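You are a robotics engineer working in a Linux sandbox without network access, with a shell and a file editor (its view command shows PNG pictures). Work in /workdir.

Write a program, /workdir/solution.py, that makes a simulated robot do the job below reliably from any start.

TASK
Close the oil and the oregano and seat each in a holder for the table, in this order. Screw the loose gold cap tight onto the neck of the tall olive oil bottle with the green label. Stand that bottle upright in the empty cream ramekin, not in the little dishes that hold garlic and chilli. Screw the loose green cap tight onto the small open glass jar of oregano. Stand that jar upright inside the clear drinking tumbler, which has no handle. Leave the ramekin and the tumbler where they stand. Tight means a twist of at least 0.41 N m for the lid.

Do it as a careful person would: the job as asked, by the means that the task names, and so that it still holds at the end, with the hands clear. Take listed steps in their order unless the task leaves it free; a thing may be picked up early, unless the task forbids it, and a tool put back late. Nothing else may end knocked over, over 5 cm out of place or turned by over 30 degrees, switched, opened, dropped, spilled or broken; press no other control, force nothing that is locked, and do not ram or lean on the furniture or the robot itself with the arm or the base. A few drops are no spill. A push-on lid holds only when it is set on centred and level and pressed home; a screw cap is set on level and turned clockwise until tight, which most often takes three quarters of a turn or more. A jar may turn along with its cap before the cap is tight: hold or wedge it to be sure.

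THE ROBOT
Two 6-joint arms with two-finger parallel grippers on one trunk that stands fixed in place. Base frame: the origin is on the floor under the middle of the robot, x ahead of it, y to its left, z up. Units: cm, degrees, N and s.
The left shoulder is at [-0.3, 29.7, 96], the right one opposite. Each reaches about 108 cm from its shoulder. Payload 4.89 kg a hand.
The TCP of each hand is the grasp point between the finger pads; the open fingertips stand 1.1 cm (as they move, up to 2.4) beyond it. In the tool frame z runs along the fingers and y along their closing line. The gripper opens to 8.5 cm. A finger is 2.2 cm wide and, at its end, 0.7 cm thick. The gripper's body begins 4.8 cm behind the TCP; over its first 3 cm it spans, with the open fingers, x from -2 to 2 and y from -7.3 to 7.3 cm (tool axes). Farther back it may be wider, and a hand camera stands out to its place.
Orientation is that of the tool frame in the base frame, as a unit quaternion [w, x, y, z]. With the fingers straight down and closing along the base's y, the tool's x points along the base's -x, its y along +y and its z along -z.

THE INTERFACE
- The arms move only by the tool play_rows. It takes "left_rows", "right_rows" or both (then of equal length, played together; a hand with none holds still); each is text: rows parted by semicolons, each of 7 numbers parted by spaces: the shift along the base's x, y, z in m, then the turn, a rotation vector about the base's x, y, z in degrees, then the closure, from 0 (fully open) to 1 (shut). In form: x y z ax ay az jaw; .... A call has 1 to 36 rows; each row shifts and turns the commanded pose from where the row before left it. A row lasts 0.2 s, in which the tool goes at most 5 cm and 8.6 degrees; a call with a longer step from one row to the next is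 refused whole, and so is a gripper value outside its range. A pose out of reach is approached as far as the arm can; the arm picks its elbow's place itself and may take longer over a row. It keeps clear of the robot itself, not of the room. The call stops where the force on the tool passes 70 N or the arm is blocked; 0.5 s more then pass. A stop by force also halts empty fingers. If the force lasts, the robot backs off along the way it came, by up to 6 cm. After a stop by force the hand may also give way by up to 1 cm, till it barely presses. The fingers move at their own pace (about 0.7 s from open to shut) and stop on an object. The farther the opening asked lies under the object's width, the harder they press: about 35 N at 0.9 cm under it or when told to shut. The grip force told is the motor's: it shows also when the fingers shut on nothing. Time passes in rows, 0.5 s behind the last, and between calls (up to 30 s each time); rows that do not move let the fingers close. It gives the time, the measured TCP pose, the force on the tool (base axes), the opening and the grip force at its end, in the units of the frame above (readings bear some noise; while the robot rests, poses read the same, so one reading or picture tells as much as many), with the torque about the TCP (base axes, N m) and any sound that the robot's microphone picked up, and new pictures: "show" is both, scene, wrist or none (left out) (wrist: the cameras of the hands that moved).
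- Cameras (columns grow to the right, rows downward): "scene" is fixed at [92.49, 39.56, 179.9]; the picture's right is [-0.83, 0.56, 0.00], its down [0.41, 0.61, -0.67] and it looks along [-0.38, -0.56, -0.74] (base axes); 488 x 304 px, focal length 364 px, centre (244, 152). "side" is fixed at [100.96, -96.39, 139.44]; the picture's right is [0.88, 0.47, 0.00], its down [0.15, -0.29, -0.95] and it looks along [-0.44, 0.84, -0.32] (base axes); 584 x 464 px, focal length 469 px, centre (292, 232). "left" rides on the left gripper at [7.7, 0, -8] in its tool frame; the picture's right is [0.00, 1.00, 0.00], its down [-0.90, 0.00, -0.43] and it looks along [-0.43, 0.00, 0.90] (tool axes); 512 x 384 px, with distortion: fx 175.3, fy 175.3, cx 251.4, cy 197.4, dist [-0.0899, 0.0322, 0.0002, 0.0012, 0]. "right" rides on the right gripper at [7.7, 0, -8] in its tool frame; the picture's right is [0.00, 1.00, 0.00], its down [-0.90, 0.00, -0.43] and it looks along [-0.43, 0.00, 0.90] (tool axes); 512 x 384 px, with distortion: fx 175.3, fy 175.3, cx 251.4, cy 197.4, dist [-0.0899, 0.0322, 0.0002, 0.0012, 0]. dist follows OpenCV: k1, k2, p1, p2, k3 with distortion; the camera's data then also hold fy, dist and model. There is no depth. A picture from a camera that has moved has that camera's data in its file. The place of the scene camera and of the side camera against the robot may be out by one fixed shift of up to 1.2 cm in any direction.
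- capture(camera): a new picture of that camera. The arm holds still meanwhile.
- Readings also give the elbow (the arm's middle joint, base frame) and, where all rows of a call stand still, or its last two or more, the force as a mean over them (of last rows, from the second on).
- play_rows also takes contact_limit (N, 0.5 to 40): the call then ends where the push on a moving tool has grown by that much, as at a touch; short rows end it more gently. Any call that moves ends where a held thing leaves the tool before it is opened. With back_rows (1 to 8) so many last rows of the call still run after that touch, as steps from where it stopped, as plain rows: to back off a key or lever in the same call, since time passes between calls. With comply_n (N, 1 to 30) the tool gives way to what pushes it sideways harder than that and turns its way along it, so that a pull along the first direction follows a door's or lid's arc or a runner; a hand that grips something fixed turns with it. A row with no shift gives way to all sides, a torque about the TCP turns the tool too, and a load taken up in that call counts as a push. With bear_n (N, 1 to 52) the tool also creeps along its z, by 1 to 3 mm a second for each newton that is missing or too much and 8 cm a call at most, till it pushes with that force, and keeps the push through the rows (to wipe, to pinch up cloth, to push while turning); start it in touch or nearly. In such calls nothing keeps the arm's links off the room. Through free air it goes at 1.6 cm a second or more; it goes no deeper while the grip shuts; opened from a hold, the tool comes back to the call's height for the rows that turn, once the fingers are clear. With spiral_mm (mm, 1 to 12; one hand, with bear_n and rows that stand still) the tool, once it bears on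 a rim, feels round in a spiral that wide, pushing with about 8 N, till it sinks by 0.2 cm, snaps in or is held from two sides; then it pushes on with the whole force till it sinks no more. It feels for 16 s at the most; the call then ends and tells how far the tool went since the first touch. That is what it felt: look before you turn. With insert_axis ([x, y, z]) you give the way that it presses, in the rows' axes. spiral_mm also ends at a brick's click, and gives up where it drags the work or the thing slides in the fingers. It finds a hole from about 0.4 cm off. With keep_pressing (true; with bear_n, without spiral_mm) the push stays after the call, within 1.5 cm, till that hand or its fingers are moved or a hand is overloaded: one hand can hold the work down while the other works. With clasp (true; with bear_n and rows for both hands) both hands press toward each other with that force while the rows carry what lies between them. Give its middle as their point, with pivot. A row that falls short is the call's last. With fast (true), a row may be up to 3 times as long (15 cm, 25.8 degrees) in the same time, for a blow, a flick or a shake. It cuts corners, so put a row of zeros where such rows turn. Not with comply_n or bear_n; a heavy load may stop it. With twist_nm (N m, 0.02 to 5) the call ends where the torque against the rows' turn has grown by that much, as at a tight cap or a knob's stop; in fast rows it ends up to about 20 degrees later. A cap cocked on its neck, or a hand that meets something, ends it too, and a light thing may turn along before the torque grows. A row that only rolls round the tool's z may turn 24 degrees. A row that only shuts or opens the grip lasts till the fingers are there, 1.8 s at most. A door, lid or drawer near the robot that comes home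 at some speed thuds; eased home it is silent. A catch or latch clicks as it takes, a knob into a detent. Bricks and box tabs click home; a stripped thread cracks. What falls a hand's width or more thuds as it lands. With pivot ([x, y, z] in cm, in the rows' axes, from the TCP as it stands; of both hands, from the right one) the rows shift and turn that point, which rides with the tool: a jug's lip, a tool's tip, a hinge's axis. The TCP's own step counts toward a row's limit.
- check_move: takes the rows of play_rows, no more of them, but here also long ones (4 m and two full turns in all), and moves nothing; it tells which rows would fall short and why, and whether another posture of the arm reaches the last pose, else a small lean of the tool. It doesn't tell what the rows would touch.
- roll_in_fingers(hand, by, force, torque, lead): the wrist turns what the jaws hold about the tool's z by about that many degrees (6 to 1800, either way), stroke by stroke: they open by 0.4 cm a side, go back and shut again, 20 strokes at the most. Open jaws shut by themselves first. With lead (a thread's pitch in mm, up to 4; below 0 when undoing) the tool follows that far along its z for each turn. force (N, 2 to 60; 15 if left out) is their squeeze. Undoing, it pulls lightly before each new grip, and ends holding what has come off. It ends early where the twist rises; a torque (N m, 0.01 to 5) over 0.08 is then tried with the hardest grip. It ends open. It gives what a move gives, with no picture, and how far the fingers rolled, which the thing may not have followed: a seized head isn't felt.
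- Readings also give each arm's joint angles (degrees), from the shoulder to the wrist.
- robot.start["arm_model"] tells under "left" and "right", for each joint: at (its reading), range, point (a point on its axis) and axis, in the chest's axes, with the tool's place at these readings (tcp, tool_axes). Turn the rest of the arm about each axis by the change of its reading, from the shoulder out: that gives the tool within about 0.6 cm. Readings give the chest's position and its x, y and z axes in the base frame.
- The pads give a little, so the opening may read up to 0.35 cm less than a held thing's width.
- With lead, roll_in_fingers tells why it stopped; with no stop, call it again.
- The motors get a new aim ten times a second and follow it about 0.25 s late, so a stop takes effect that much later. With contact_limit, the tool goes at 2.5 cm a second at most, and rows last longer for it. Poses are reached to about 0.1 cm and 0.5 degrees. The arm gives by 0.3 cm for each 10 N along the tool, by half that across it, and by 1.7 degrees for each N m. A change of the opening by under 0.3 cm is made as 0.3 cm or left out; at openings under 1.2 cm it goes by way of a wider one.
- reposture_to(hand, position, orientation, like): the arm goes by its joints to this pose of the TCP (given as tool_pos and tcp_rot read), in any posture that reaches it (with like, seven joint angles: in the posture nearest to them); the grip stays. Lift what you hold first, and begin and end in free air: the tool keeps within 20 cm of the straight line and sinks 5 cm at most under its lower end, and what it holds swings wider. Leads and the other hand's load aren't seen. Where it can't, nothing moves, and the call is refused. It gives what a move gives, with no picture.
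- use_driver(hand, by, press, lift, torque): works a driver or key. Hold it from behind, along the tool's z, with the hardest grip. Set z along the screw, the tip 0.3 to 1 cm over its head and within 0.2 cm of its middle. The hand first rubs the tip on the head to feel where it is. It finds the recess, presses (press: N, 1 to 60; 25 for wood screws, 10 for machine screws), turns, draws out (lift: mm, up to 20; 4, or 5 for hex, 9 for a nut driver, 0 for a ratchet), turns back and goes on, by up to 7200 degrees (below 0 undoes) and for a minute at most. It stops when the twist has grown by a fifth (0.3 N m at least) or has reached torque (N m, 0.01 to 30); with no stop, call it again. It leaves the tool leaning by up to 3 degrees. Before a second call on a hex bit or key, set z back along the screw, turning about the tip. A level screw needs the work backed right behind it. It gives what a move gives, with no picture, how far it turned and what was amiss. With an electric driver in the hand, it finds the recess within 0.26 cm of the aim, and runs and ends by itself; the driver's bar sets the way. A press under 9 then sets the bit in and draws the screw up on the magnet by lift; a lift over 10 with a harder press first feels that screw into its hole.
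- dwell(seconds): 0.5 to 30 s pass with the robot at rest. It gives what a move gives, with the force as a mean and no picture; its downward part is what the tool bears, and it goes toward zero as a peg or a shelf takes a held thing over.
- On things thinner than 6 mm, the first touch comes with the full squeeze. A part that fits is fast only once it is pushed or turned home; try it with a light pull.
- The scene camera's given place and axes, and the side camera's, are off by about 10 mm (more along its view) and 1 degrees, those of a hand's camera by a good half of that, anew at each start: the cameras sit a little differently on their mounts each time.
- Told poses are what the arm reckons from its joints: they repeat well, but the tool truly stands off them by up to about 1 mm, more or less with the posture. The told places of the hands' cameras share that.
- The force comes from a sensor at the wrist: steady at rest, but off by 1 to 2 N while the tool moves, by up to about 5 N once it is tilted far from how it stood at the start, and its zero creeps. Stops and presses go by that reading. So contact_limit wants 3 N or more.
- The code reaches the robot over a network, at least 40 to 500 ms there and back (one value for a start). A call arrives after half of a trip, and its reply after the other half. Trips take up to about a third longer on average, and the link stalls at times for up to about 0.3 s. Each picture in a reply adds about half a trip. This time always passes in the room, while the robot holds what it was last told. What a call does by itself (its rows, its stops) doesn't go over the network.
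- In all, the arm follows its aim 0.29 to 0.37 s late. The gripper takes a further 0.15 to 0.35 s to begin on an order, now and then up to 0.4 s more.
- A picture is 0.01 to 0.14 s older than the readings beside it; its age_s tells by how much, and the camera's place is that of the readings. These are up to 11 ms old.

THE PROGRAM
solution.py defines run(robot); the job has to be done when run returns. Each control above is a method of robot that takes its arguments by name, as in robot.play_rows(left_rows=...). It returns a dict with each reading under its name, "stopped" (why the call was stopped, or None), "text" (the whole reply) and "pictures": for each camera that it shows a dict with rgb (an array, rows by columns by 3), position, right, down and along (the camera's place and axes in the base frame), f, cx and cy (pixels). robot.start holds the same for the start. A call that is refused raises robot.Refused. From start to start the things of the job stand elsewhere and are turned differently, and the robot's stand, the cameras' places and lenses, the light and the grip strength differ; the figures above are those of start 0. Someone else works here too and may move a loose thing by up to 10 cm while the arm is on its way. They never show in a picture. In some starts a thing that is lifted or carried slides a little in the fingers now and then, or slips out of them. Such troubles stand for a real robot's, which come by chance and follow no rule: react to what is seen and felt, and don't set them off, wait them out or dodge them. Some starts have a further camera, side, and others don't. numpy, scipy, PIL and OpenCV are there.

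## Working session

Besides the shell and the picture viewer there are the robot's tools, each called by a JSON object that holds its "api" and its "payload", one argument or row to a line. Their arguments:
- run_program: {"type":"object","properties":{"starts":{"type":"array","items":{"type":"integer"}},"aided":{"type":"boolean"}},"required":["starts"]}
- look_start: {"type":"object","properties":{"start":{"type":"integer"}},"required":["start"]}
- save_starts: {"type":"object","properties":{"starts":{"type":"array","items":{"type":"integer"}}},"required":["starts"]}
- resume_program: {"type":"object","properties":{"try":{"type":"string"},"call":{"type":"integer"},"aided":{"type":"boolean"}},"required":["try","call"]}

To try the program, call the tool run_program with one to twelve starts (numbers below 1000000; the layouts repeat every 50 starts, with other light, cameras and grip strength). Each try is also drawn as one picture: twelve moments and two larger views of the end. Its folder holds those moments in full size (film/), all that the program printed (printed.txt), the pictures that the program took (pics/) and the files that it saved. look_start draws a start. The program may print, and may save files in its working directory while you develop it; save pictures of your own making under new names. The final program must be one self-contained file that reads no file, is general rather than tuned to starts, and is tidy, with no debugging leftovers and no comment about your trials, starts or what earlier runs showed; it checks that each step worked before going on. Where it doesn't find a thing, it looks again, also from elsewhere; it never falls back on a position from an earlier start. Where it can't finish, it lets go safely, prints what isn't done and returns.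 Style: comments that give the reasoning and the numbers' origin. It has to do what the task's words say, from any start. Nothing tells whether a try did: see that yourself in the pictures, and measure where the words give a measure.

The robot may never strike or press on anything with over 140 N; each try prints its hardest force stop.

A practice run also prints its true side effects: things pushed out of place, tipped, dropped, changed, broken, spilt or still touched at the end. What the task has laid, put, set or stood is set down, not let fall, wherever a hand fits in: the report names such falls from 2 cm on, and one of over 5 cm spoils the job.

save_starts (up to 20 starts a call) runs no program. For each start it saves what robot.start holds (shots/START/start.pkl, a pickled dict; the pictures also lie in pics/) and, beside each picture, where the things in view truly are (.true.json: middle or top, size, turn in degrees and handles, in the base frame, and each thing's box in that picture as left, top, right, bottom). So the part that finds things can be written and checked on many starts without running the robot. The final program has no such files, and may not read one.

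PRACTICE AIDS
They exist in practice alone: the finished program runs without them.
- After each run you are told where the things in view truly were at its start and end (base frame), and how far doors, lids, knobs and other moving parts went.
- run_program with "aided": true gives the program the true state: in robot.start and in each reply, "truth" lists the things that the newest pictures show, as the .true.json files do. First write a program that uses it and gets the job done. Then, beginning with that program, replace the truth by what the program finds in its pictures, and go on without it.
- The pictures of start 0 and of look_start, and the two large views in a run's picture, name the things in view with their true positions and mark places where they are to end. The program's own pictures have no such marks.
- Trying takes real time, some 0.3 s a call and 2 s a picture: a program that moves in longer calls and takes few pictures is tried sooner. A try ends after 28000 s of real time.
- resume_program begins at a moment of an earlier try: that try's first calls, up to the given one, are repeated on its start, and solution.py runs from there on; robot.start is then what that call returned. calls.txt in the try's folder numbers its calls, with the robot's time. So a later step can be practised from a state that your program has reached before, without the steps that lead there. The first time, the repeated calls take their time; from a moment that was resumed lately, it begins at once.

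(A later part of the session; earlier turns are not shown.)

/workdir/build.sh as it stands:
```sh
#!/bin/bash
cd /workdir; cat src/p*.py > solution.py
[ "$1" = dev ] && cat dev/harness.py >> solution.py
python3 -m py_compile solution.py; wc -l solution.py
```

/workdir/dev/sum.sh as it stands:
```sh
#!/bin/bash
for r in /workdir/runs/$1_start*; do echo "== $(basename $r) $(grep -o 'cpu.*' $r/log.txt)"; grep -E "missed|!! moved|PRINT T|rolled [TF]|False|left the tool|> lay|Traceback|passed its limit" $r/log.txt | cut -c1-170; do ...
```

```bash
cd /workdir; dev/sum.sh 025
```

```text
== 025_start56 cpu 62 calls 248 pics 63
 192.6     caught False
 243.3     rolled True 267.0
 266.7 > lay bottle (call 92)
 282.7 !! moved BELIEF green cap [69.93 -9.82 91.4 ] -> [ 72.4  -15.54  91.4 ] in take
 339.2     missed {'green cap'} [31] err [ 2.4  -5.54  0.  ] tilt 0.0/0 (old)
 341.4 !! moved BELIEF ramekin [74.   40.54 91.4 ] -> [77.93 38.41 91.4 ] in look_at
 341.4     missed {'ramekin'} [32] err [ 3.83 -2.09  0.  ] tilt 0.0/0
 360.8 !! moved BELIEF green cap [ 69.99 -10.01  91.4 ] -> [ 65.32 -11.95  91.4 ] in look_at
 360.8     missed {'green cap'} [39] err [-4.68 -1.95  0.  ] tilt 0.0/0
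 414.3 !! moved BELIEF green cap [69.93 -9.98 91.4 ] -> [67.74 -5.56 91.4 ] in look_at
 414.3     missed {'green cap'} [47] err [-2.26  4.44  0.  ] tilt 0.0/0
 453.3     confirm jar [52] score 0.38 False [ 67.47 -19.68  91.4 ] err [-0.03  0.02  0.  ] tilt 0.0/0  
 532.9     rolled True 296.0
== 025_start61 cpu 61 calls 251 pics 65
 119.3 !! moved BELIEF green cap [69.83 -5.02 91.4 ] -> [73.66 -7.09 91.4 ] in look_at
 119.3     missed {'green cap'} [18] err [ 3.66 -2.09  0.  ] tilt 0.0/0
 182.7 !! moved BELIEF green cap [69.82 -5.   91.4 ] -> [79.55 -6.68 91.4 ] in take
 259.6     rolled True 283.0
 292.3   !! moved green cap [70.0, -5.0, 92.3] -> [66.5, 0.7, 92.3] tilt 0 calls 97 98
 303.6     missed {'green cap'} [27] err [13.05 -7.38  0.  ] tilt 0.0/0
 333.5 !! moved BELIEF green cap [66.69  0.62 91.4 ] -> [65.89 -6.95 91.4 ] in look_at
 333.5     missed {'green cap'} [35] err [-0.61 -7.65  0.  ] tilt 0.0/0
 417.8 !! moved BELIEF green cap [66.43  0.68 91.4 ] -> [71.15 -3.1  91.4 ] in look_at
 417.8     missed {'green cap'} [45] err [ 4.65 -3.8   0.  ] tilt 0.0/0
 477.4     confirm jar [54] score 0.35 False [81.36 -3.99 91.4 ] err [-0.04  0.01  0.  ] tilt 0.0/0  
 552.1     rolled True 292.0
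== 025_start62 cpu 76 calls 257 pics 71
 110.3 !! moved BELIEF gold cap [73.05 10.04 91.4 ] -> [75.51 16.89 91.4 ] in look_at
 110.3     missed {'gold cap'} [18] err [2.51 6.89 0.  ] tilt 0.0/0
 262.7     rolled True 281.0
 322.3 !! moved BELIEF ramekin [74.48 44.86 91.4 ] -> [73.36 52.11 91.4 ] in look_at
 325.9     missed {'ramekin'} [31] err [-1.24  7.21  0.  ] tilt 0.0/0
 399.9 !! moved BELIEF jar [86.83 -0.1  91.4 ] -> [83.87  8.   91.4 ] in take
 399.9     missed {'jar'} [43] err [-2.93  8.    0.  ] tilt 0.0/0
 399.9     confirm jar [43] score 0.10 False [83.87  8.   91.4 ] err [-2.93  8.    0.  ] tilt 0.0/0  
 402.4     confirm jar [44] score 0.09 False [83.87  8.   91.4 ] err [-2.93  8.    0.  ] tilt 0.0/0  
 427.3 !! moved BELIEF tumbler [ 86.74 -26.56  91.4 ] -> [ 81.3  -33.82  91.4 ] in take
 448.7     missed {'tumbler'} [51] err [-5.5  -7.42  0.  ] tilt 0.0/0
 585.6     rolled True 276.0
== 025_start63 cpu 63 calls 227 pics 64
 127.2 !! moved BELIEF jar [62.71 -4.44 91.4 ] -> [66.96  0.06 91.4 ] in look_at
 127.2     missed {'jar'} [19] err [4.26 4.56 0.  ] tilt 0.0/0
 286.2     rolled True 267.0
 398.8 !! moved BELIEF jar [62.69 -4.46 91.4 ] -> [65.37  3.34 91.4 ] in look_at
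 398.8     missed {'jar'} [39] err [2.67 7.84 0.  ] tilt 0.0/0
 417.4     missed {'jar'} [43] err [-0.05  0.09  0.  ] tilt 0.0/0
 447.8 !! moved BELIEF jar [62.65 -4.41 91.4 ] -> [67.88  2.69 91.4 ] in look_at
 447.8     missed {'jar'} [46] err [5.18 7.19 0.  ] tilt 0.0/0
 447.8     confirm jar [46] score 0.04 False [67.88  2.69 91.4 ] err [5.18 7.19 0.  ] tilt 0.0/0  
 529.7     rolled True 286.0
 555.4 !! moved BELIEF tumbler [ 69.94 -18.32  91.4 ] -> [ 65.78 -23.36  91.4 ] in look_at
 555.4     missed {'tumbler'} [53] err [-4.02 -4.86  0.  ] tilt 0.0/0
== 025_start64 cpu 69 calls 228 pics 61
  59.7 !! moved BELIEF ramekin [66.74 34.56 91.4 ] -> [66.38 38.76 91.4 ] in look_at
  63.5     missed {'ramekin'} [15] err [-0.32  4.26  0.  ] tilt 0.0/0
 258.9     rolled True 282.0
 313.2 !! moved BELIEF ramekin [66.57 34.61 91.4 ] -> [74.43 35.79 91.4 ] in look_at
 313.2     missed {'ramekin'} [28] err [7.73 1.29 0.  ] tilt 0.0/0
 395.3 !! moved BELIEF green cap [ 69.99 -10.06  91.4 ] -> [75.2  -4.59 91.4 ] in look_at
 395.3     missed {'green cap'} [41] err [5.2  5.41 0.  ] tilt 0.0/0
 440.0     confirm jar [46] score 0.41 False [ 84.91 -18.22  91.4 ] err [0.01 0.08 0.  ] tilt 0.0/0  
 444.9 !! moved BELIEF jar [ 84.91 -18.22  91.4 ] -> [ 80.45 -14.86  91.4 ] in look_at
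 444.9     missed {'jar'} [48] err [-4.45  3.44  0.  ] tilt 0.0/0
 531.6     rolled True 286.0
== 025_start65 cpu 75 calls 268 pics 72
  73.3 > lay bottle (call 34)
  88.7 !! moved BELIEF bottle [82.7  -2.34 91.4 ] -> [78.28  2.72 91.4 ] in look_at
 152.4 !! moved BELIEF green cap [69.93 -9.92 91.4 ] -> [77.47 -8.7  91.4 ] in look_at
 152.4     missed {'green cap'} [24] err [7.47 1.3  0.  ] tilt 0.0/0
 325.8     rolled True 280.0
 385.4 !! moved BELIEF ramekin [79.2  40.84 91.4 ] -> [78.95 47.16 91.4 ] in look_at
 389.3     missed {'ramekin'} [38] err [-0.55  6.26  0.  ] tilt 0.0/0
 412.2 !! moved BELIEF bottle [75.49 29.02 91.4 ] -> [78.69 21.64 91.4 ] in take
 412.2     missed {'bottle'} [44] err [ 3.19 -7.46  0.  ] tilt 0.0/0 yaw 5
 412.2     confirm bottle [44] score 0.17 False [78.69 21.64 91.4 ] err [ 3.19 -7.46  0.  ] tilt 0.0/0 yaw 5  
 415.0     confirm bottle [45] score 0.04 False [78.69 21.64 91.4 ] err [ 3.19 -7.46  0.  ] tilt 0.0/0 yaw 5  
 532.6     confirm jar [61] score 0.34 False [ 78.07 -15.12  91.4 ] err [-0.03  0.08  0.  ] tilt 0.0/0  
 635.7     rolled True 298.0
```

View /workdir/runs/025_start62/film.png

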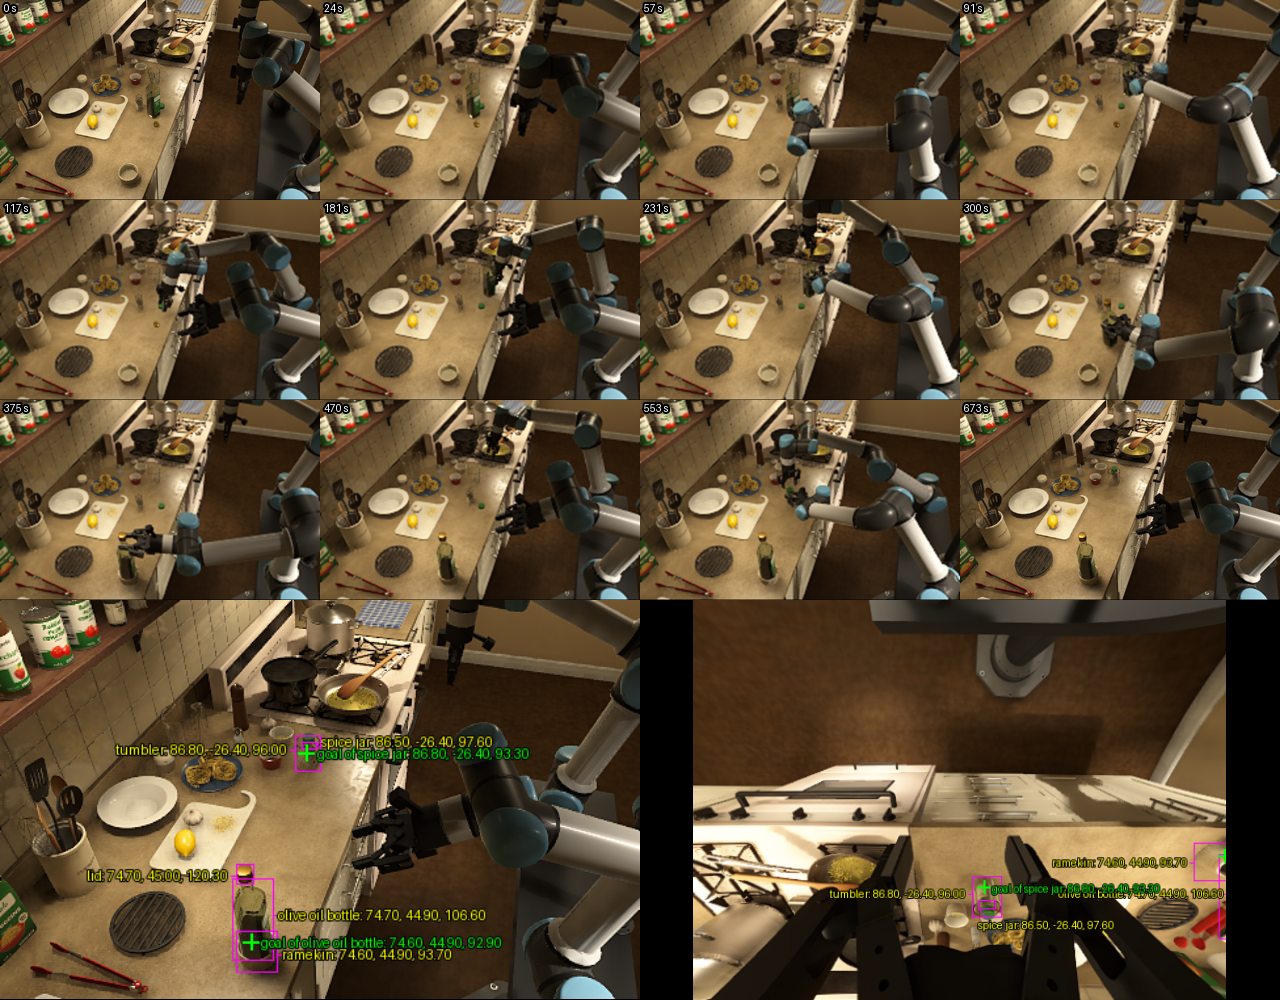

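```bash
cd /workdir; awk '$1>175 && $1<312' runs/025_start61/log.txt | cut -c1-200; sed -n 90,102p runs/025_start61/calls.txt | cut -c1-260
```

```text
 179.6     candidates bottle [23, 24] 0.73 0.73 [ 72.7 -14.5] | 0.36 0.36 [ 75.4 -15. ] err [ 0.12 -0.08  0.  ] tilt 0.0/0 yaw -1
 182.7 !! moved BELIEF green cap [69.82 -5.   91.4 ] -> [79.55 -6.68 91.4 ] in take
 182.7     confirm bottle [25] score 0.74 True [ 72.71 -14.43  91.4 ] err [ 0.11 -0.03  0.  ] tilt 0.0/0 yaw 1  
 196.4     shut_on bottle  [ 72.7  -14.44  91.4 ] err [ 0.1  -0.04  0.  ] tilt 0.0/0 yaw 1 gap 6.12 
 196.4 > seat gold cap bottle (call 73)
 203.6     carry gold cap  [ 72.79 -14.46 122.09] err [-0.11  0.04 -0.01] tilt 0.3/0 gap 3.20 F [0.0, -0.2, 0.3] T [0.02, 0.01, -0.01]
 207.7     lower gold cap 1.242232738447555 [ 72.66 -14.48 120.14] err [-0.05  0.02 -0.06] tilt 0.3/0 gap 3.20 F [0.4, -0.1, 1.0] T [0.04, 0.1, 0.02]
 212.8   call 78 play_rows STOP stopped in row 3 (right hand): it sank and bears again, or is held from two sides; the commanded pose is now t
 212.8   call 78 play_rows ['the right tool went since the first touch: [-0.05, 0.15, -1.34]']
 216.1        side force [-2.8, -0.7, 0.2]
 217.8        side force [1.0, 2.7, 1.4]
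 219.7        side force [-0.3, -0.1, 1.0]
 219.7     caught True
 219.7     insert gold cap  [ 72.65 -14.36 118.85] err [-0.05  0.03 -0.05] tilt 0.5/0 gap 3.20 F [-0.3, -0.1, 1.0] T [0.03, 0.08, 0.0]
 221.6 > tighten gold cap bottle (call 83)
 230.9 > roll gold cap 720 (call 88)
 259.6   call 89 roll_in_fingers STOP the twist at the wrist rose to the torque asked for
 259.6   call 89 roll_in_fingers ['fingers rolled: 283.0', 'strokes: 4']
 259.6     rolled True 283.0
 263.6   call 91 play_rows STOP stopped in row 5 (right hand): the force on the tool changed by as much as was asked; the commanded pose now l
 268.9 > stand bottle ramekin (call 94)
 272.1 > set_down bottle (call 95)
 292.3   !! moved green cap [70.0, -5.0, 92.3] -> [66.5, 0.7, 92.3] tilt 0 calls 97 98
 292.3     carry bottle  [71.04 25.95 92.33] err [ 0.09 -0.01 -0.07] tilt 0.2/0 yaw 1 gap 6.12 F [1.0, -0.3, -8.4] T [0.03, -0.36, -0.02]
 295.9     lower bottle -0.01998695919542115 [71.03 25.92 91.38] err [ 0.03 -0.06 -0.02] tilt 0.1/0 yaw 1 gap 6.12 F [1.3, 0.0, -6.8] T [0.01, -0.41, -0.11]
 295.9 > release bottle (call 100)
 303.6     missed {'green cap'} [27] err [13.05 -7.38  0.  ] tilt 0.0/0
 307.0     candidates ramekin [27, 28] 0.84 0.84 [67.  37.8] | 0.32 0.32 [64.8 38.1] err [-0.07 -0.09  0.  ] tilt 0.0/0
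 307.0 > take bottle [67.02 37.82 92.2 ] (call 106)
90 261.8 s play_rows
91 263.6 s play_rows
92 264.9 s play_rows
93 267.0 s play_rows
94 268.9 s play_rows
95 272.1 s play_rows
96 272.4 s capture
97 274.2 s play_rows
98 292.3 s play_rows
99 293.9 s play_rows
100 295.9 s play_rows
101 298.1 s play_rows
102 301.0 s play_rows
```

```bash
cd /workdir; rm -rf src_v4; cp -r src src_v4; ./build.sh dev; ls runs | sed 's/.*start//' | sort -n | uniq | tr '\n' ' '
```

```text
1786 solution.py
0 1 2 3 4 5 6 7 8 9 10 11 12 13 14 15 16 17 18 19 20 21 22 23 24 25 26 27 28 29 30 31 32 33 34 35 36 37 38 39 50 52 54 56 58 61 62 63 64 65 
```

{"api": "run_program", "payload": {
  "starts": [200,201,202,203,204,205,206,207,208,209,210,211],
  "aided": true
}}

```text
start 200: the program ran to its end; ended at 609 s after 222 calls; force stops 0; side effects: none; picture: runs/026_start200/film.png
truly, at the start (base frame, cm): olive oil bottle middle [77.4, 6.1, 105.8], turned 1.0 degrees; ramekin middle [64.8, 12.5, 93.7], turned -22.0 degrees; spice jar middle [72.4, -11.0, 96.4], turned 18.0 degrees; tumbler middle [78.5, -51.4, 96.0], turned 171.0 degrees
truly, at the end (base frame, cm): olive oil bottle middle [64.7, 12.5, 106.6], turned -20.0 degrees; ramekin middle [64.7, 12.5, 93.7], turned -22.0 degrees; spice jar middle [78.2, -51.6, 97.6], turned -8.0 degrees; tumbler middle [78.5, -51.4, 96.0], turned 171.0 degrees; lid middle [64.7, 12.5, 120.3], turned 14.0 degrees; lid middle [78.2, -51.6, 102.0], turned 79.0 degrees
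truly, parts that move: kitchen scale tare button slides from 0 (shut) to 2 (open) mm: -0 at the start, -0 to -0 on the way, -0 at the end; top drawer slides from 0 (shut) to 575 (open) mm: 0 at the start, 0 to 0 on the way, 0 at the end; back left burner knob turns from 0 (shut) to 165 (open) degrees: 0 at the start, 0 to 0 on the way, 0 at the end; second drawer slides from 0 (shut) to 575 (open) mm: 0 at the start, 0 to 0 on the way, 0 at the end
Both are closed and stand in their holders.

start 201: the program ran to its end; ended at 544 s after 199 calls; force stops 0; side effects: none; picture: runs/026_start201/film.png
truly, at the start (base frame, cm): olive oil bottle middle [72.8, -0.9, 105.8], turned -141.0 degrees; ramekin middle [69.9, 23.1, 93.7], turned 155.0 degrees; spice jar middle [65.1, -22.0, 96.4], turned -14.0 degrees; tumbler middle [71.8, -34.5, 96.0], turned 105.0 degrees
truly, at the end (base frame, cm): olive oil bottle middle [70.0, 23.2, 106.6], turned -101.0 degrees; ramekin middle [69.9, 23.1, 93.7], turned 155.0 degrees; spice jar middle [71.5, -34.6, 97.6], turned -34.0 degrees; tumbler middle [71.8, -34.5, 96.0], turned 105.0 degrees; lid middle [70.0, 23.2, 120.3], turned 8.0 degrees; lid middle [71.5, -34.6, 102.0], turned 85.0 degrees
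truly, parts that move: kitchen scale tare button slides from 0 (shut) to 2 (open) mm: -0 at the start, -0 to -0 on the way, -0 at the end; back left burner knob turns from 0 (shut) to 165 (open) degrees: 0 at the start, 0 to 0 on the way, 0 at the end; top drawer slides from 0 (shut) to 575 (open) mm: 0 at the start, 0 to 0 on the way, 0 at the end; second drawer slides from 0 (shut) to 575 (open) mm: 0 at the start, 0 to 0 on the way, 0 at the end
Both are closed and stand in their holders.

start 202: the program ran to its end; ended at 742 s after 403 calls; force stops 0; side effects: oil bottle tipped; spilled 55 ml or g; something was spilt; picture: runs/026_start202/film.png
truly, at the start (base frame, cm): olive oil bottle middle [69.1, 10.1, 105.8], turned -22.0 degrees; ramekin middle [86.6, 21.4, 93.7], turned 93.0 degrees; spice jar middle [67.7, -24.6, 96.4], turned 114.0 degrees; tumbler middle [77.0, -26.8, 96.0], turned -4.0 degrees
truly, at the end (base frame, cm): olive oil bottle middle [71.2, -6.6, 94.5], turned 13.0 degrees; ramekin middle [86.6, 21.4, 93.7], turned 93.0 degrees; spice jar middle [67.7, -24.6, 96.4], turned 114.0 degrees; tumbler middle [77.0, -26.8, 96.0], turned -4.0 degrees
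truly, parts that move: top drawer slides from 0 (shut) to 575 (open) mm: 0 at the start, 0 to 0 on the way, 0 at the end; kitchen scale tare button slides from 0 (shut) to 2 (open) mm: -0 at the start, -0 to -0 on the way, -0 at the end; back left burner knob turns from 0 (shut) to 165 (open) degrees: 0 at the start, 0 to 0 on the way, 0 at the end
Trouble in screwing the gold cap onto the bottle: the bottle is not found.
Trouble in screwing the gold cap onto the bottle: the bottle is not found.
Trouble in screwing the gold cap onto the bottle: the bottle is not found.
Trouble in screwing the gold cap onto the bottle: the bottle is not found.
Trouble in screwing the gold cap onto the bottle: the bottle is not found.
Trouble in screwing the gold cap onto the bottle: the bottle is not found.
Not done: screwing the gold cap onto the bottle; standing the bottle in the ramekin; screwing the green cap onto the jar; standing the jar in the tumbler

start 203: the program ran to its end; ended at 604 s after 212 calls; force stops 0; side effects: none; picture: runs/026_start203/film.png
truly, at the start (base frame, cm): olive oil bottle middle [76.0, 0.7, 105.8], turned -109.0 degrees; ramekin middle [77.2, 45.0, 93.7], turned 170.0 degrees; spice jar middle [82.0, 9.4, 96.4], turned -35.0 degrees; tumbler middle [64.0, -31.1, 96.0], turned 173.0 degrees
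truly, at the end (base frame, cm): olive oil bottle middle [77.2, 44.9, 106.6], turned -77.0 degrees; ramekin middle [77.2, 44.9, 93.7], turned 170.0 degrees; spice jar middle [63.8, -31.3, 97.6], turned -49.0 degrees; tumbler middle [64.0, -31.1, 96.0], turned 173.0 degrees; lid middle [77.2, 44.9, 120.3], turned 15.0 degrees; lid middle [63.8, -31.3, 102.0], turned 47.0 degrees
truly, parts that move: back left burner knob turns from 0 (shut) to 165 (open) degrees: 0 at the start, 0 to 0 on the way, 0 at the end; top drawer slides from 0 (shut) to 575 (open) mm: 0 at the start, 0 to 0 on the way, 0 at the end; second drawer slides from 0 (shut) to 575 (open) mm: 0 at the start, 0 to 0 on the way, 0 at the end; kitchen scale tare button slides from 0 (shut) to 2 (open) mm: -0 at the start, -0 to -0 on the way, -0 at the end; front left burner knob turns from 0 (shut) to 165 (open) degrees: 0 at the start, 0 to 0 on the way, 0 at the end
Both are closed and stand in their holders.

start 204: the program ran to its end; ended at 738 s after 244 calls; force stops 0; side effects: none; picture: runs/026_start204/film.png
truly, at the start (base frame, cm): olive oil bottle middle [70.9, 1.6, 105.8], turned 177.0 degrees; ramekin middle [72.8, 26.2, 93.7], turned 103.0 degrees; spice jar middle [80.8, -12.2, 96.4], turned 44.0 degrees; tumbler middle [66.2, -16.7, 96.0], turned -174.0 degrees
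truly, at the end (base frame, cm): olive oil bottle middle [72.7, 26.1, 106.6], turned 170.0 degrees; ramekin middle [72.7, 26.1, 93.7], turned 103.0 degrees; spice jar middle [66.0, -16.7, 97.6], turned 38.0 degrees; tumbler middle [66.2, -16.7, 96.0], turned -174.0 degrees; lid middle [72.7, 26.1, 120.3], turned -40.0 degrees; lid middle [66.0, -16.7, 102.0], turned 100.0 degrees
truly, parts that move: back left burner knob turns from 0 (shut) to 165 (open) degrees: 0 at the start, 0 to 0 on the way, 0 at the end; top drawer slides from 0 (shut) to 575 (open) mm: 0 at the start, 0 to 0 on the way, 0 at the end; second drawer slides from 0 (shut) to 575 (open) mm: 0 at the start, 0 to 0 on the way, 0 at the end
Trouble in screwing the gold cap onto the bottle: the right hand was stopped: stopped in row 5 (right hand): the held thing left the tool; the commanded pose is now the measured one.
Both are closed and stand in their holders.

start 205: the program ran to its end; ended at 556 s after 210 calls; force stops 0; side effects: none; picture: runs/026_start205/film.png
truly, at the start (base frame, cm): olive oil bottle middle [75.6, -7.4, 105.8], turned 51.0 degrees; ramekin middle [72.9, 24.4, 93.7], turned 55.0 degrees; spice jar middle [74.1, -23.7, 96.4], turned 53.0 degrees; tumbler middle [77.0, -33.4, 96.0], turned -13.0 degrees
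truly, at the end (base frame, cm): olive oil bottle middle [72.6, 24.2, 106.6], turned 82.0 degrees; ramekin middle [72.6, 24.2, 93.7], turned 56.0 degrees; spice jar middle [76.8, -33.5, 97.6], turned 23.0 degrees; tumbler middle [77.0, -33.4, 96.0], turned -13.0 degrees; lid middle [72.6, 24.2, 120.4], turned -30.0 degrees; lid middle [76.8, -33.5, 102.0], turned 72.0 degrees
truly, parts that move: back left burner knob turns from 0 (shut) to 165 (open) degrees: 0 at the start, 0 to 0 on the way, 0 at the end; top drawer slides from 0 (shut) to 575 (open) mm: 0 at the start, 0 to 0 on the way, 0 at the end; second drawer slides from 0 (shut) to 575 (open) mm: 0 at the start, 0 to 0 on the way, 0 at the end
Both are closed and stand in their holders.

start 206: the program ran to its end; ended at 556 s after 200 calls; force stops 0; side effects: none; picture: runs/026_start206/film.png
truly, at the start (base frame, cm): olive oil bottle middle [66.8, 13.3, 105.8], turned 61.0 degrees; ramekin middle [74.1, 40.5, 93.7], turned 41.0 degrees; spice jar middle [67.5, -19.7, 96.4], turned -144.0 degrees; tumbler middle [74.1, -39.1, 96.0], turned 150.0 degrees
truly, at the end (base frame, cm): olive oil bottle middle [74.2, 40.4, 106.6], turned 97.0 degrees; ramekin middle [74.1, 40.5, 93.7], turned 41.0 degrees; spice jar middle [74.0, -39.1, 97.6], turned -170.0 degrees; tumbler middle [74.1, -39.1, 96.0], turned 150.0 degrees; lid middle [74.2, 40.4, 120.4], turned -22.0 degrees; lid middle [74.0, -39.1, 102.0], turned 67.0 degrees
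truly, parts that move: back left burner knob turns from 0 (shut) to 165 (open) degrees: 0 at the start, 0 to 0 on the way, 0 at the end; top drawer slides from 0 (shut) to 575 (open) mm: 0 at the start, 0 to 0 on the way, 0 at the end; second drawer slides from 0 (shut) to 575 (open) mm: 0 at the start, 0 to 0 on the way, 0 at the end; kitchen scale tare button slides from 0 (shut) to 2 (open) mm: -0 at the start, -0 to -0 on the way, -0 at the end; front left burner knob turns from 0 (shut) to 165 (open) degrees: 0 at the start, 0 to 0 on the way, 0 at the end
Both are closed and stand in their holders.

start 207: the program ran to its end; ended at 621 s after 243 calls; force stops 0; side effects: none; picture: runs/026_start207/film.png
truly, at the start (base frame, cm): olive oil bottle middle [72.0, 22.8, 105.8], turned -77.0 degrees; ramekin middle [66.6, 33.5, 93.7], turned -23.0 degrees; spice jar middle [79.4, 12.2, 96.4], turned -165.0 degrees; tumbler middle [80.1, -43.9, 96.0], turned 82.0 degrees
truly, at the end (base frame, cm): olive oil bottle middle [66.4, 33.4, 106.6], turned -86.0 degrees; ramekin middle [66.4, 33.4, 93.7], turned -24.0 degrees; spice jar middle [79.9, -44.0, 97.6], turned 173.0 degrees; tumbler middle [80.1, -43.9, 96.0], turned 82.0 degrees; lid middle [66.4, 33.4, 120.4], turned 34.0 degrees; lid middle [79.9, -44.0, 102.0], turned 27.0 degrees
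truly, parts that move: back left burner knob turns from 0 (shut) to 165 (open) degrees: 0 at the start, 0 to 0 on the way, 0 at the end; top drawer slides from 0 (shut) to 575 (open) mm: 0 at the start, 0 to 0 on the way, 0 at the end; second drawer slides from 0 (shut) to 575 (open) mm: 0 at the start, 0 to 0 on the way, 0 at the end
Both are closed and stand in their holders.

start 208: the program ran to its end; ended at 620 s after 203 calls; force stops 0; side effects: none; picture: runs/026_start208/film.png
truly, at the start (base frame, cm): olive oil bottle middle [75.8, 11.7, 105.8], turned 67.0 degrees; ramekin middle [82.6, 43.3, 93.7], turned -107.0 degrees; spice jar middle [83.0, -8.1, 96.4], turned -68.0 degrees; tumbler middle [69.7, -19.8, 96.0], turned 144.0 degrees
truly, at the end (base frame, cm): olive oil bottle middle [82.5, 43.4, 106.6], turned 101.0 degrees; ramekin middle [82.6, 43.3, 93.7], turned -107.0 degrees; spice jar middle [69.5, -19.8, 97.6], turned -69.0 degrees; tumbler middle [69.7, -19.8, 96.0], turned 144.0 degrees; lid middle [82.5, 43.4, 120.3], turned 33.0 degrees; lid middle [69.5, -19.8, 102.0], turned -33.0 degrees
truly, parts that move: back left burner knob turns from 0 (shut) to 165 (open) degrees: 0 at the start, 0 to 0 on the way, 0 at the end; top drawer slides from 0 (shut) to 575 (open) mm: 0 at the start, 0 to 0 on the way, 0 at the end; front left burner knob turns from 0 (shut) to 165 (open) degrees: 0 at the start, 0 to 0 on the way, 0 at the end; second drawer slides from 0 (shut) to 575 (open) mm: 0 at the start, 0 to 0 on the way, 0 at the end; kitchen scale tare button slides from 0 (shut) to 2 (open) mm: -0 at the start, -0 to -0 on the way, -0 at the end
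Both are closed and stand in their holders.

start 209: the program ran to its end; ended at 504 s after 198 calls; force stops 0; side effects: none; picture: runs/026_start209/film.png
truly, at the start (base frame, cm): olive oil bottle middle [78.1, 4.5, 105.8], turned 49.0 degrees; ramekin middle [76.9, 44.1, 93.7], turned 151.0 degrees; spice jar middle [57.6, 10.6, 96.4], turned 89.0 degrees; tumbler middle [78.7, -38.0, 96.0], turned 81.0 degrees
truly, at the end (base frame, cm): olive oil bottle middle [76.8, 44.1, 106.6], turned 101.0 degrees; ramekin middle [76.9, 44.1, 93.7], turned 151.0 degrees; spice jar middle [78.5, -38.2, 97.6], turned 83.0 degrees; tumbler middle [78.7, -38.0, 96.0], turned 81.0 degrees; lid middle [76.8, 44.1, 120.3], turned -165.0 degrees; lid middle [78.5, -38.2, 102.0], turned 100.0 degrees
truly, parts that move: back left burner knob turns from 0 (shut) to 165 (open) degrees: 0 at the start, 0 to 0 on the way, 0 at the end; top drawer slides from 0 (shut) to 575 (open) mm: 0 at the start, 0 to 0 on the way, 0 at the end; second drawer slides from 0 (shut) to 575 (open) mm: 0 at the start, 0 to 0 on the way, 0 at the end; kitchen scale tare button slides from 0 (shut) to 2 (open) mm: -0 at the start, -0 to -0 on the way, -0 at the end
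Both are closed and stand in their holders.

start 210: the program ran to its end; ended at 754 s after 294 calls; force stops 0; side effects: none; picture: runs/026_start210/film.png
truly, at the start (base frame, cm): olive oil bottle middle [70.3, 8.4, 105.8], turned -167.0 degrees; ramekin middle [76.6, 36.8, 93.7], turned -79.0 degrees; spice jar middle [65.0, -21.1, 96.4], turned -110.0 degrees; tumbler middle [63.1, -45.4, 96.0], turned 37.0 degrees
truly, at the end (base frame, cm): olive oil bottle middle [76.5, 36.7, 106.6], turned -168.0 degrees; ramekin middle [76.5, 36.8, 93.7], turned -79.0 degrees; spice jar middle [62.8, -45.4, 97.6], turned -87.0 degrees; tumbler middle [63.1, -45.4, 96.0], turned 37.0 degrees; lid middle [76.5, 36.7, 120.3], turned 158.0 degrees; lid middle [62.8, -45.4, 102.0], turned 122.0 degrees
truly, parts that move: kitchen scale tare button slides from 0 (shut) to 2 (open) mm: -0 at the start, -0 to -0 on the way, -0 at the end; back left burner knob turns from 0 (shut) to 165 (open) degrees: 0 at the start, 0 to 0 on the way, 0 at the end; top drawer slides from 0 (shut) to 575 (open) mm: 0 at the start, 0 to 0 on the way, 0 at the end; second drawer slides from 0 (shut) to 575 (open) mm: 0 at the start, 0 to 0 on the way, 0 at the end; front left burner knob turns from 0 (shut) to 165 (open) degrees: 0 at the start, 0 to 0 on the way, 0 at the end
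Trouble in standing the jar in the tumbler: the right hand was stopped: stopped in row 12 (right hand): the held thing left the tool; the commanded pose is now the measured one.
Both are closed and stand in their holders.

start 211: the program ran to its end; ended at 562 s after 224 calls; force stops 0; side effects: none; picture: runs/026_start211/film.png
truly, at the start (base frame, cm): olive oil bottle middle [78.8, 31.2, 105.8], turned -22.0 degrees; ramekin middle [67.1, 37.9, 93.7], turned 86.0 degrees; spice jar middle [83.3, -1.8, 96.4], turned -49.0 degrees; tumbler middle [80.6, -23.4, 96.0], turned 156.0 degrees
truly, at the end (base frame, cm): olive oil bottle middle [67.1, 37.9, 106.6], turned 1.0 degrees; ramekin middle [67.2, 37.8, 93.7], turned 86.0 degrees; spice jar middle [80.4, -23.4, 97.6], turned -67.0 degrees; tumbler middle [80.6, -23.4, 96.0], turned 156.0 degrees; lid middle [67.1, 37.9, 120.3], turned 1.0 degrees; lid middle [80.4, -23.4, 102.0], turned -53.0 degrees
truly, parts that move: back left burner knob turns from 0 (shut) to 165 (open) degrees: 0 at the start, 0 to 0 on the way, 0 at the end; top drawer slides from 0 (shut) to 575 (open) mm: 0 at the start, 0 to 0 on the way, 0 at the end; kitchen scale tare button slides from 0 (shut) to 2 (open) mm: -0 at the start, -0 to -0 on the way, -0 at the end; second drawer slides from 0 (shut) to 575 (open) mm: 0 at the start, 0 to 0 on the way, 0 at the end; front left burner knob turns from 0 (shut) to 165 (open) degrees: 0 at the start, 0 to 0 on the way, 0 at the end
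Both are closed and stand in their holders.
```

```bash
cd /workdir; head -40 runs/026_start202/log.txt | cut -c1-220; sed -n 1,34p runs/026_start202/calls.txt | tr '\n' ';'; echo; dev/sum.sh 026 | grep -v "rolled True" | head -50
```

```text
 > survey (call 0)
  28.7     candidates bottle survey 0.26 0.26 [ 96.7 -32.9] | 0.16 0.16 [98.3 61.2] err [ 27.62 -42.98   0.  ] tilt 0.0/0 yaw -39
  28.7     candidates tumbler survey 0.68 0.68 [ 77.4 -26.7] | 0.23 0.23 [83.1 21.9] err [0.4  0.06 0.  ] tilt 0.0/0
  28.7     candidates ramekin survey 0.42 0.42 [85.7 21.4] | 0.22 0.22 [ 97.2 -44.9] err [-0.88  0.    0.  ] tilt 0.0/0
  28.7     candidates green cap survey 0.71 0.71 [ 75.4 -14.9] | 0.04 0.25 [96.7 60.7] err [0.35 0.08 0.  ] tilt 0.0/0 (old)
  28.7     candidates gold cap survey 0.25 0.25 [ 99.5 -10.9] | 0.18 0.18 [95.  51.3] err [ 26.51 -10.86   0.  ] tilt 0.0/0 (old)
  28.7     candidates jar survey 0.16 0.16 [ 77.8 -20.4] | 0.15 0.15 [ 99.5 -12.5] err [10.05  4.2   0.  ] tilt 0.0/0
  45.3   !! moved bottle [69.1, 10.1, 105.8] -> [71.2, -6.6, 94.5] tilt 90 calls 20 21
  45.3   !! moved gold cap [73.0, 0.0, 92.4] -> [80.3, -1.2, 92.4] tilt 0 calls 9 21
  45.3   !! moved green cap [75.0, -15.0, 92.3] -> [93.0, -31.4, 92.3] tilt 0 calls 12 21
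  45.3     missed {'bottle'} [12] err [ 25.52 -26.28  11.3 ] tilt 0.0/90 yaw 16
  47.8     candidates bottle [12, 13] 0.21 0.21 [ 98.1 -32.6] | 0.18 0.18 [109.8 -37.9] err [ 26.85 -26.    11.3 ] tilt 0.0/90 yaw -14
  56.4     candidates bottle [14, 15, 16] 0.20 0.20 [109.7 -38.3] | 0.17 0.17 [ 93.9 -30. ] err [ 38.52 -31.72  11.3 ] tilt 0.0/90 yaw -12
  61.7     candidates bottle [17, 18] 0.25 0.25 [106.3 -40.6] | 0.23 0.23 [ 94.2 -30.2] err [ 35.11 -33.97  11.3 ] tilt 0.0/90 yaw 17
  71.9     candidates bottle [19, 20] 0.25 0.25 [109.7  55.9] | 0.25 0.25 [99.  55.5] err [38.54 62.45 11.3 ] tilt 0.0/90 yaw -6
  80.9     candidates bottle [21, 22, 23] 0.22 0.22 [103.6  50.1] | 0.22 0.22 [100.9  50.3] err [32.38 56.73 11.3 ] tilt 0.0/90 yaw 7
  88.2     candidates bottle [24, 25] 0.27 0.27 [102.2  55.7] | 0.24 0.24 [98.8 55.6] err [30.95 62.31 11.3 ] tilt 0.0/90 yaw -17
  88.2 PRINT Trouble in screwing the gold cap onto the bottle: the bottle is not found.
  88.2 > let_go (call 48)
  93.0 > survey (call 49)
 126.5     candidates bottle survey 0.25 0.25 [ 68.3 -60.5] | 0.25 0.25 [ 72.8 -60.8] err [ -2.9 -53.9  11.3] tilt 0.0/90 yaw -11
 126.5     candidates tumbler survey 0.62 0.62 [ 76.6 -26.7] | 0.36 0.36 [83.  21.6] err [-0.38  0.1   0.  ] tilt 0.0/0
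 126.5     candidates ramekin survey 0.59 0.59 [86.2 21.4] | 0.36 0.36 [84.2 21.4] err [-0.36  0.    0.  ] tilt 0.0/0
 126.5     candidates green cap survey 0.70 0.70 [ 92.7 -31.4] | 0.24 0.64 [80.2 -1.1] err [-0.29  0.04  0.  ] tilt 0.0/0 (old)
 126.5     candidates gold cap survey 0.67 0.67 [80.2 -1.1] | 0.28 0.28 [ 66.6 -28.5] err [-0.11  0.06  0.  ] tilt 0.0/0 (old)
 126.5     candidates jar survey 0.51 0.51 [ 67.7 -24.4] | 0.26 0.26 [ 66.6 -28.2] err [-0.05  0.2   0.  ] tilt 0.0/0
 143.4     missed {'bottle'} [38] err [ 25.52 -26.28  11.3 ] tilt 0.0/90 yaw 16
 145.9     candidates bottle [38, 39] 0.19 0.19 [ 98.  -32.6] | 0.18 0.18 [ 83.2 -23.5] err [ 26.78 -26.02  11.3 ] tilt 0.0/90 yaw -18
 154.4     candidates bottle [40, 41, 42] 0.21 0.21 [109.8 -38.3] | 0.15 0.15 [106.9 -29.7] err [ 38.58 -31.7   11.3 ] tilt 0.0/90 yaw -10
 159.5     candidates bottle [43, 44] 0.23 0.23 [106.8 -40.9] | 0.21 0.21 [110.  -38.3] err [ 35.56 -34.28  11.3 ] tilt 0.0/90 yaw 17
 168.1     candidates bottle [45, 46] 0.14 0.14 [ 67.5 -47.5] | 0.08 0.08 [ 72.8 -61.3] err [ -3.69 -40.92  11.3 ] tilt 0.0/90 yaw -16
 179.3     candidates bottle [47, 48, 49] 0.12 0.12 [ 65.7 -53.2] | 0.11 0.11 [ 67.8 -47. ] err [ -5.52 -46.58  11.3 ] tilt 0.0/90 yaw -42
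 186.8     candidates bottle [50, 51] 0.21 0.21 [ 65.7 -52.2] | 0.20 0.20 [ 66.7 -54.9] err [ -5.54 -45.59  11.3 ] tilt 0.0/90 yaw 17
 195.9     candidates bottle [53, 54] 0.20 0.20 [ 81.4 -20.9] | 0.20 0.20 [ 82.3 -23.1] err [ 10.18 -14.29  11.3 ] tilt 0.0/90 yaw -18
 204.5     candidates bottle [55, 56, 57] 0.16 0.16 [ 79.9 -20.8] | 0.15 0.15 [ 87.8 -19.5] err [  8.74 -14.22  11.3 ] tilt 0.0/90 yaw -41
 210.6     candidates bottle [58, 59] 0.16 0.16 [ 98.3 -32.8] | 0.15 0.15 [102.  -38.2] err [ 27.06 -26.22  11.3 ] tilt 0.0/90 yaw -35
 210.6 PRINT Trouble in screwing the gold cap onto the bottle: the bottle is not found.
 210.6 > let_go (call 114)
 216.7 > survey (call 115)
 250.7     candidates bottle survey 0.23 0.23 [68.5  5.1] | 0.17 0.17 [ 93.4 -31.5] err [-2.74 11.68 11.3 ] tilt 0.0/90 yaw 14
1 2.2 s play_rows;2 2.5 s capture;3 2.8 s capture;4 5.3 s play_rows;5 5.5 s capture;6 5.9 s capture;7 8.4 s play_rows;8 8.6 s capture;9 9.0 s capture;10 11.9 s play_rows;11 12.1 s capture;12 12.5 s capture;13 16.8 s play_rows;14 17.0 s capture;15 17.4 s capture;16 20.9 s play_rows;17 21.1 s capture;18 21.5 s capture;19 24.2 s play_rows;20 28.7 s reposture_to;21 45.3 s play_rows;22 45.6 s capture;23 47.8 s play_rows;24 48.0 s capture;25 50.5 s play_rows;26 50.8 s capture;27 53.5 s play_rows;28 53.8 s capture;29 56.4 s play_rows;30 56.7 s capture;31 59.5 s play_rows;32 59.8 s capture;33 61.7 s play_rows;34 62.0 s capture;
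== 026_start200 cpu 61 calls 222 pics 52
  83.1 > lay bottle (call 33)
 430.1     confirm jar [41] score 0.41 False [ 72.31 -11.04  91.4 ] err [-0.09 -0.04  0.  ] tilt 0.0/0  
== 026_start201 cpu 47 calls 199 pics 46
== 026_start202 cpu 164 calls 403 pics 208
  45.3   !! moved bottle [69.1, 10.1, 105.8] -> [71.2, -6.6, 94.5] tilt 90 calls 20 21
  45.3   !! moved gold cap [73.0, 0.0, 92.4] -> [80.3, -1.2, 92.4] tilt 0 calls 9 21
  45.3   !! moved green cap [75.0, -15.0, 92.3] -> [93.0, -31.4, 92.3] tilt 0 calls 12 21
  45.3     missed {'bottle'} [12] err [ 25.52 -26.28  11.3 ] tilt 0.0/90 yaw 16
  88.2 PRINT Trouble in screwing the gold cap onto the bottle: the bottle is not found.
 143.4     missed {'bottle'} [38] err [ 25.52 -26.28  11.3 ] tilt 0.0/90 yaw 16
 210.6 PRINT Trouble in screwing the gold cap onto the bottle: the bottle is not found.
 267.1     missed {'bottle'} [72] err [ 25.52 -26.28  11.3 ] tilt 0.0/90 yaw 16
 349.9 PRINT Trouble in screwing the gold cap onto the bottle: the bottle is not found.
 405.6     missed {'bottle'} [112] err [ 25.52 -26.28  11.3 ] tilt 0.0/90 yaw 16
 429.6     missed {'gold cap'} [121] err [19.17 -9.64  0.  ] tilt 0.0/0
 465.1 PRINT Trouble in screwing the gold cap onto the bottle: the bottle is not found.
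 520.5     missed {'bottle'} [146] err [ 25.52 -26.28  11.3 ] tilt 0.0/90 yaw 16
 587.5 PRINT Trouble in screwing the gold cap onto the bottle: the bottle is not found.
 643.4     missed {'bottle'} [180] err [ 25.52 -26.28  11.3 ] tilt 0.0/90 yaw 16
 736.3 PRINT Trouble in screwing the gold cap onto the bottle: the bottle is not found.
== 026_start203 cpu 62 calls 212 pics 49
== 026_start204 cpu 91 calls 244 pics 65
 191.8   call 58 play_rows STOP stopped in row 5 (right hand): the held thing left the tool; the commanded pose is now the measured one
 191.8 PRINT Trouble in screwing the gold cap onto the bottle: the right hand was stopped: stopped in row 5 (right hand): the held thing left the tool; the commanded pose
== 026_start205 cpu 53 calls 210 pics 48
== 026_start206 cpu 60 calls 200 pics 46
== 026_start207 cpu 62 calls 243 pics 53
  68.0 > lay bottle (call 35)
== 026_start208 cpu 76 calls 203 pics 48
== 026_start209 cpu 51 calls 198 pics 46
== 026_start210 cpu 61 calls 294 pics 75
  73.3 > lay bottle (call 35)
 576.5   call 215 play_rows STOP stopped in row 12 (right hand): the held thing left the tool; the commanded pose is now the measured one
 576.5 PRINT Trouble in standing the jar in the tumbler: the right hand was stopped: stopped in row 12 (right hand): the held thing left the tool; the commanded pose is n
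 622.7     missed {'jar'} [59] err [-3.98  9.28  2.8 ] tilt 0.0/90
== 026_start211 cpu 64 calls 224 pics 53
 409.6     confirm jar [42] score 0.38 False [81.32 -3.96 91.4 ] err [-0.08  0.04  0.  ] tilt 0.0/0  
```

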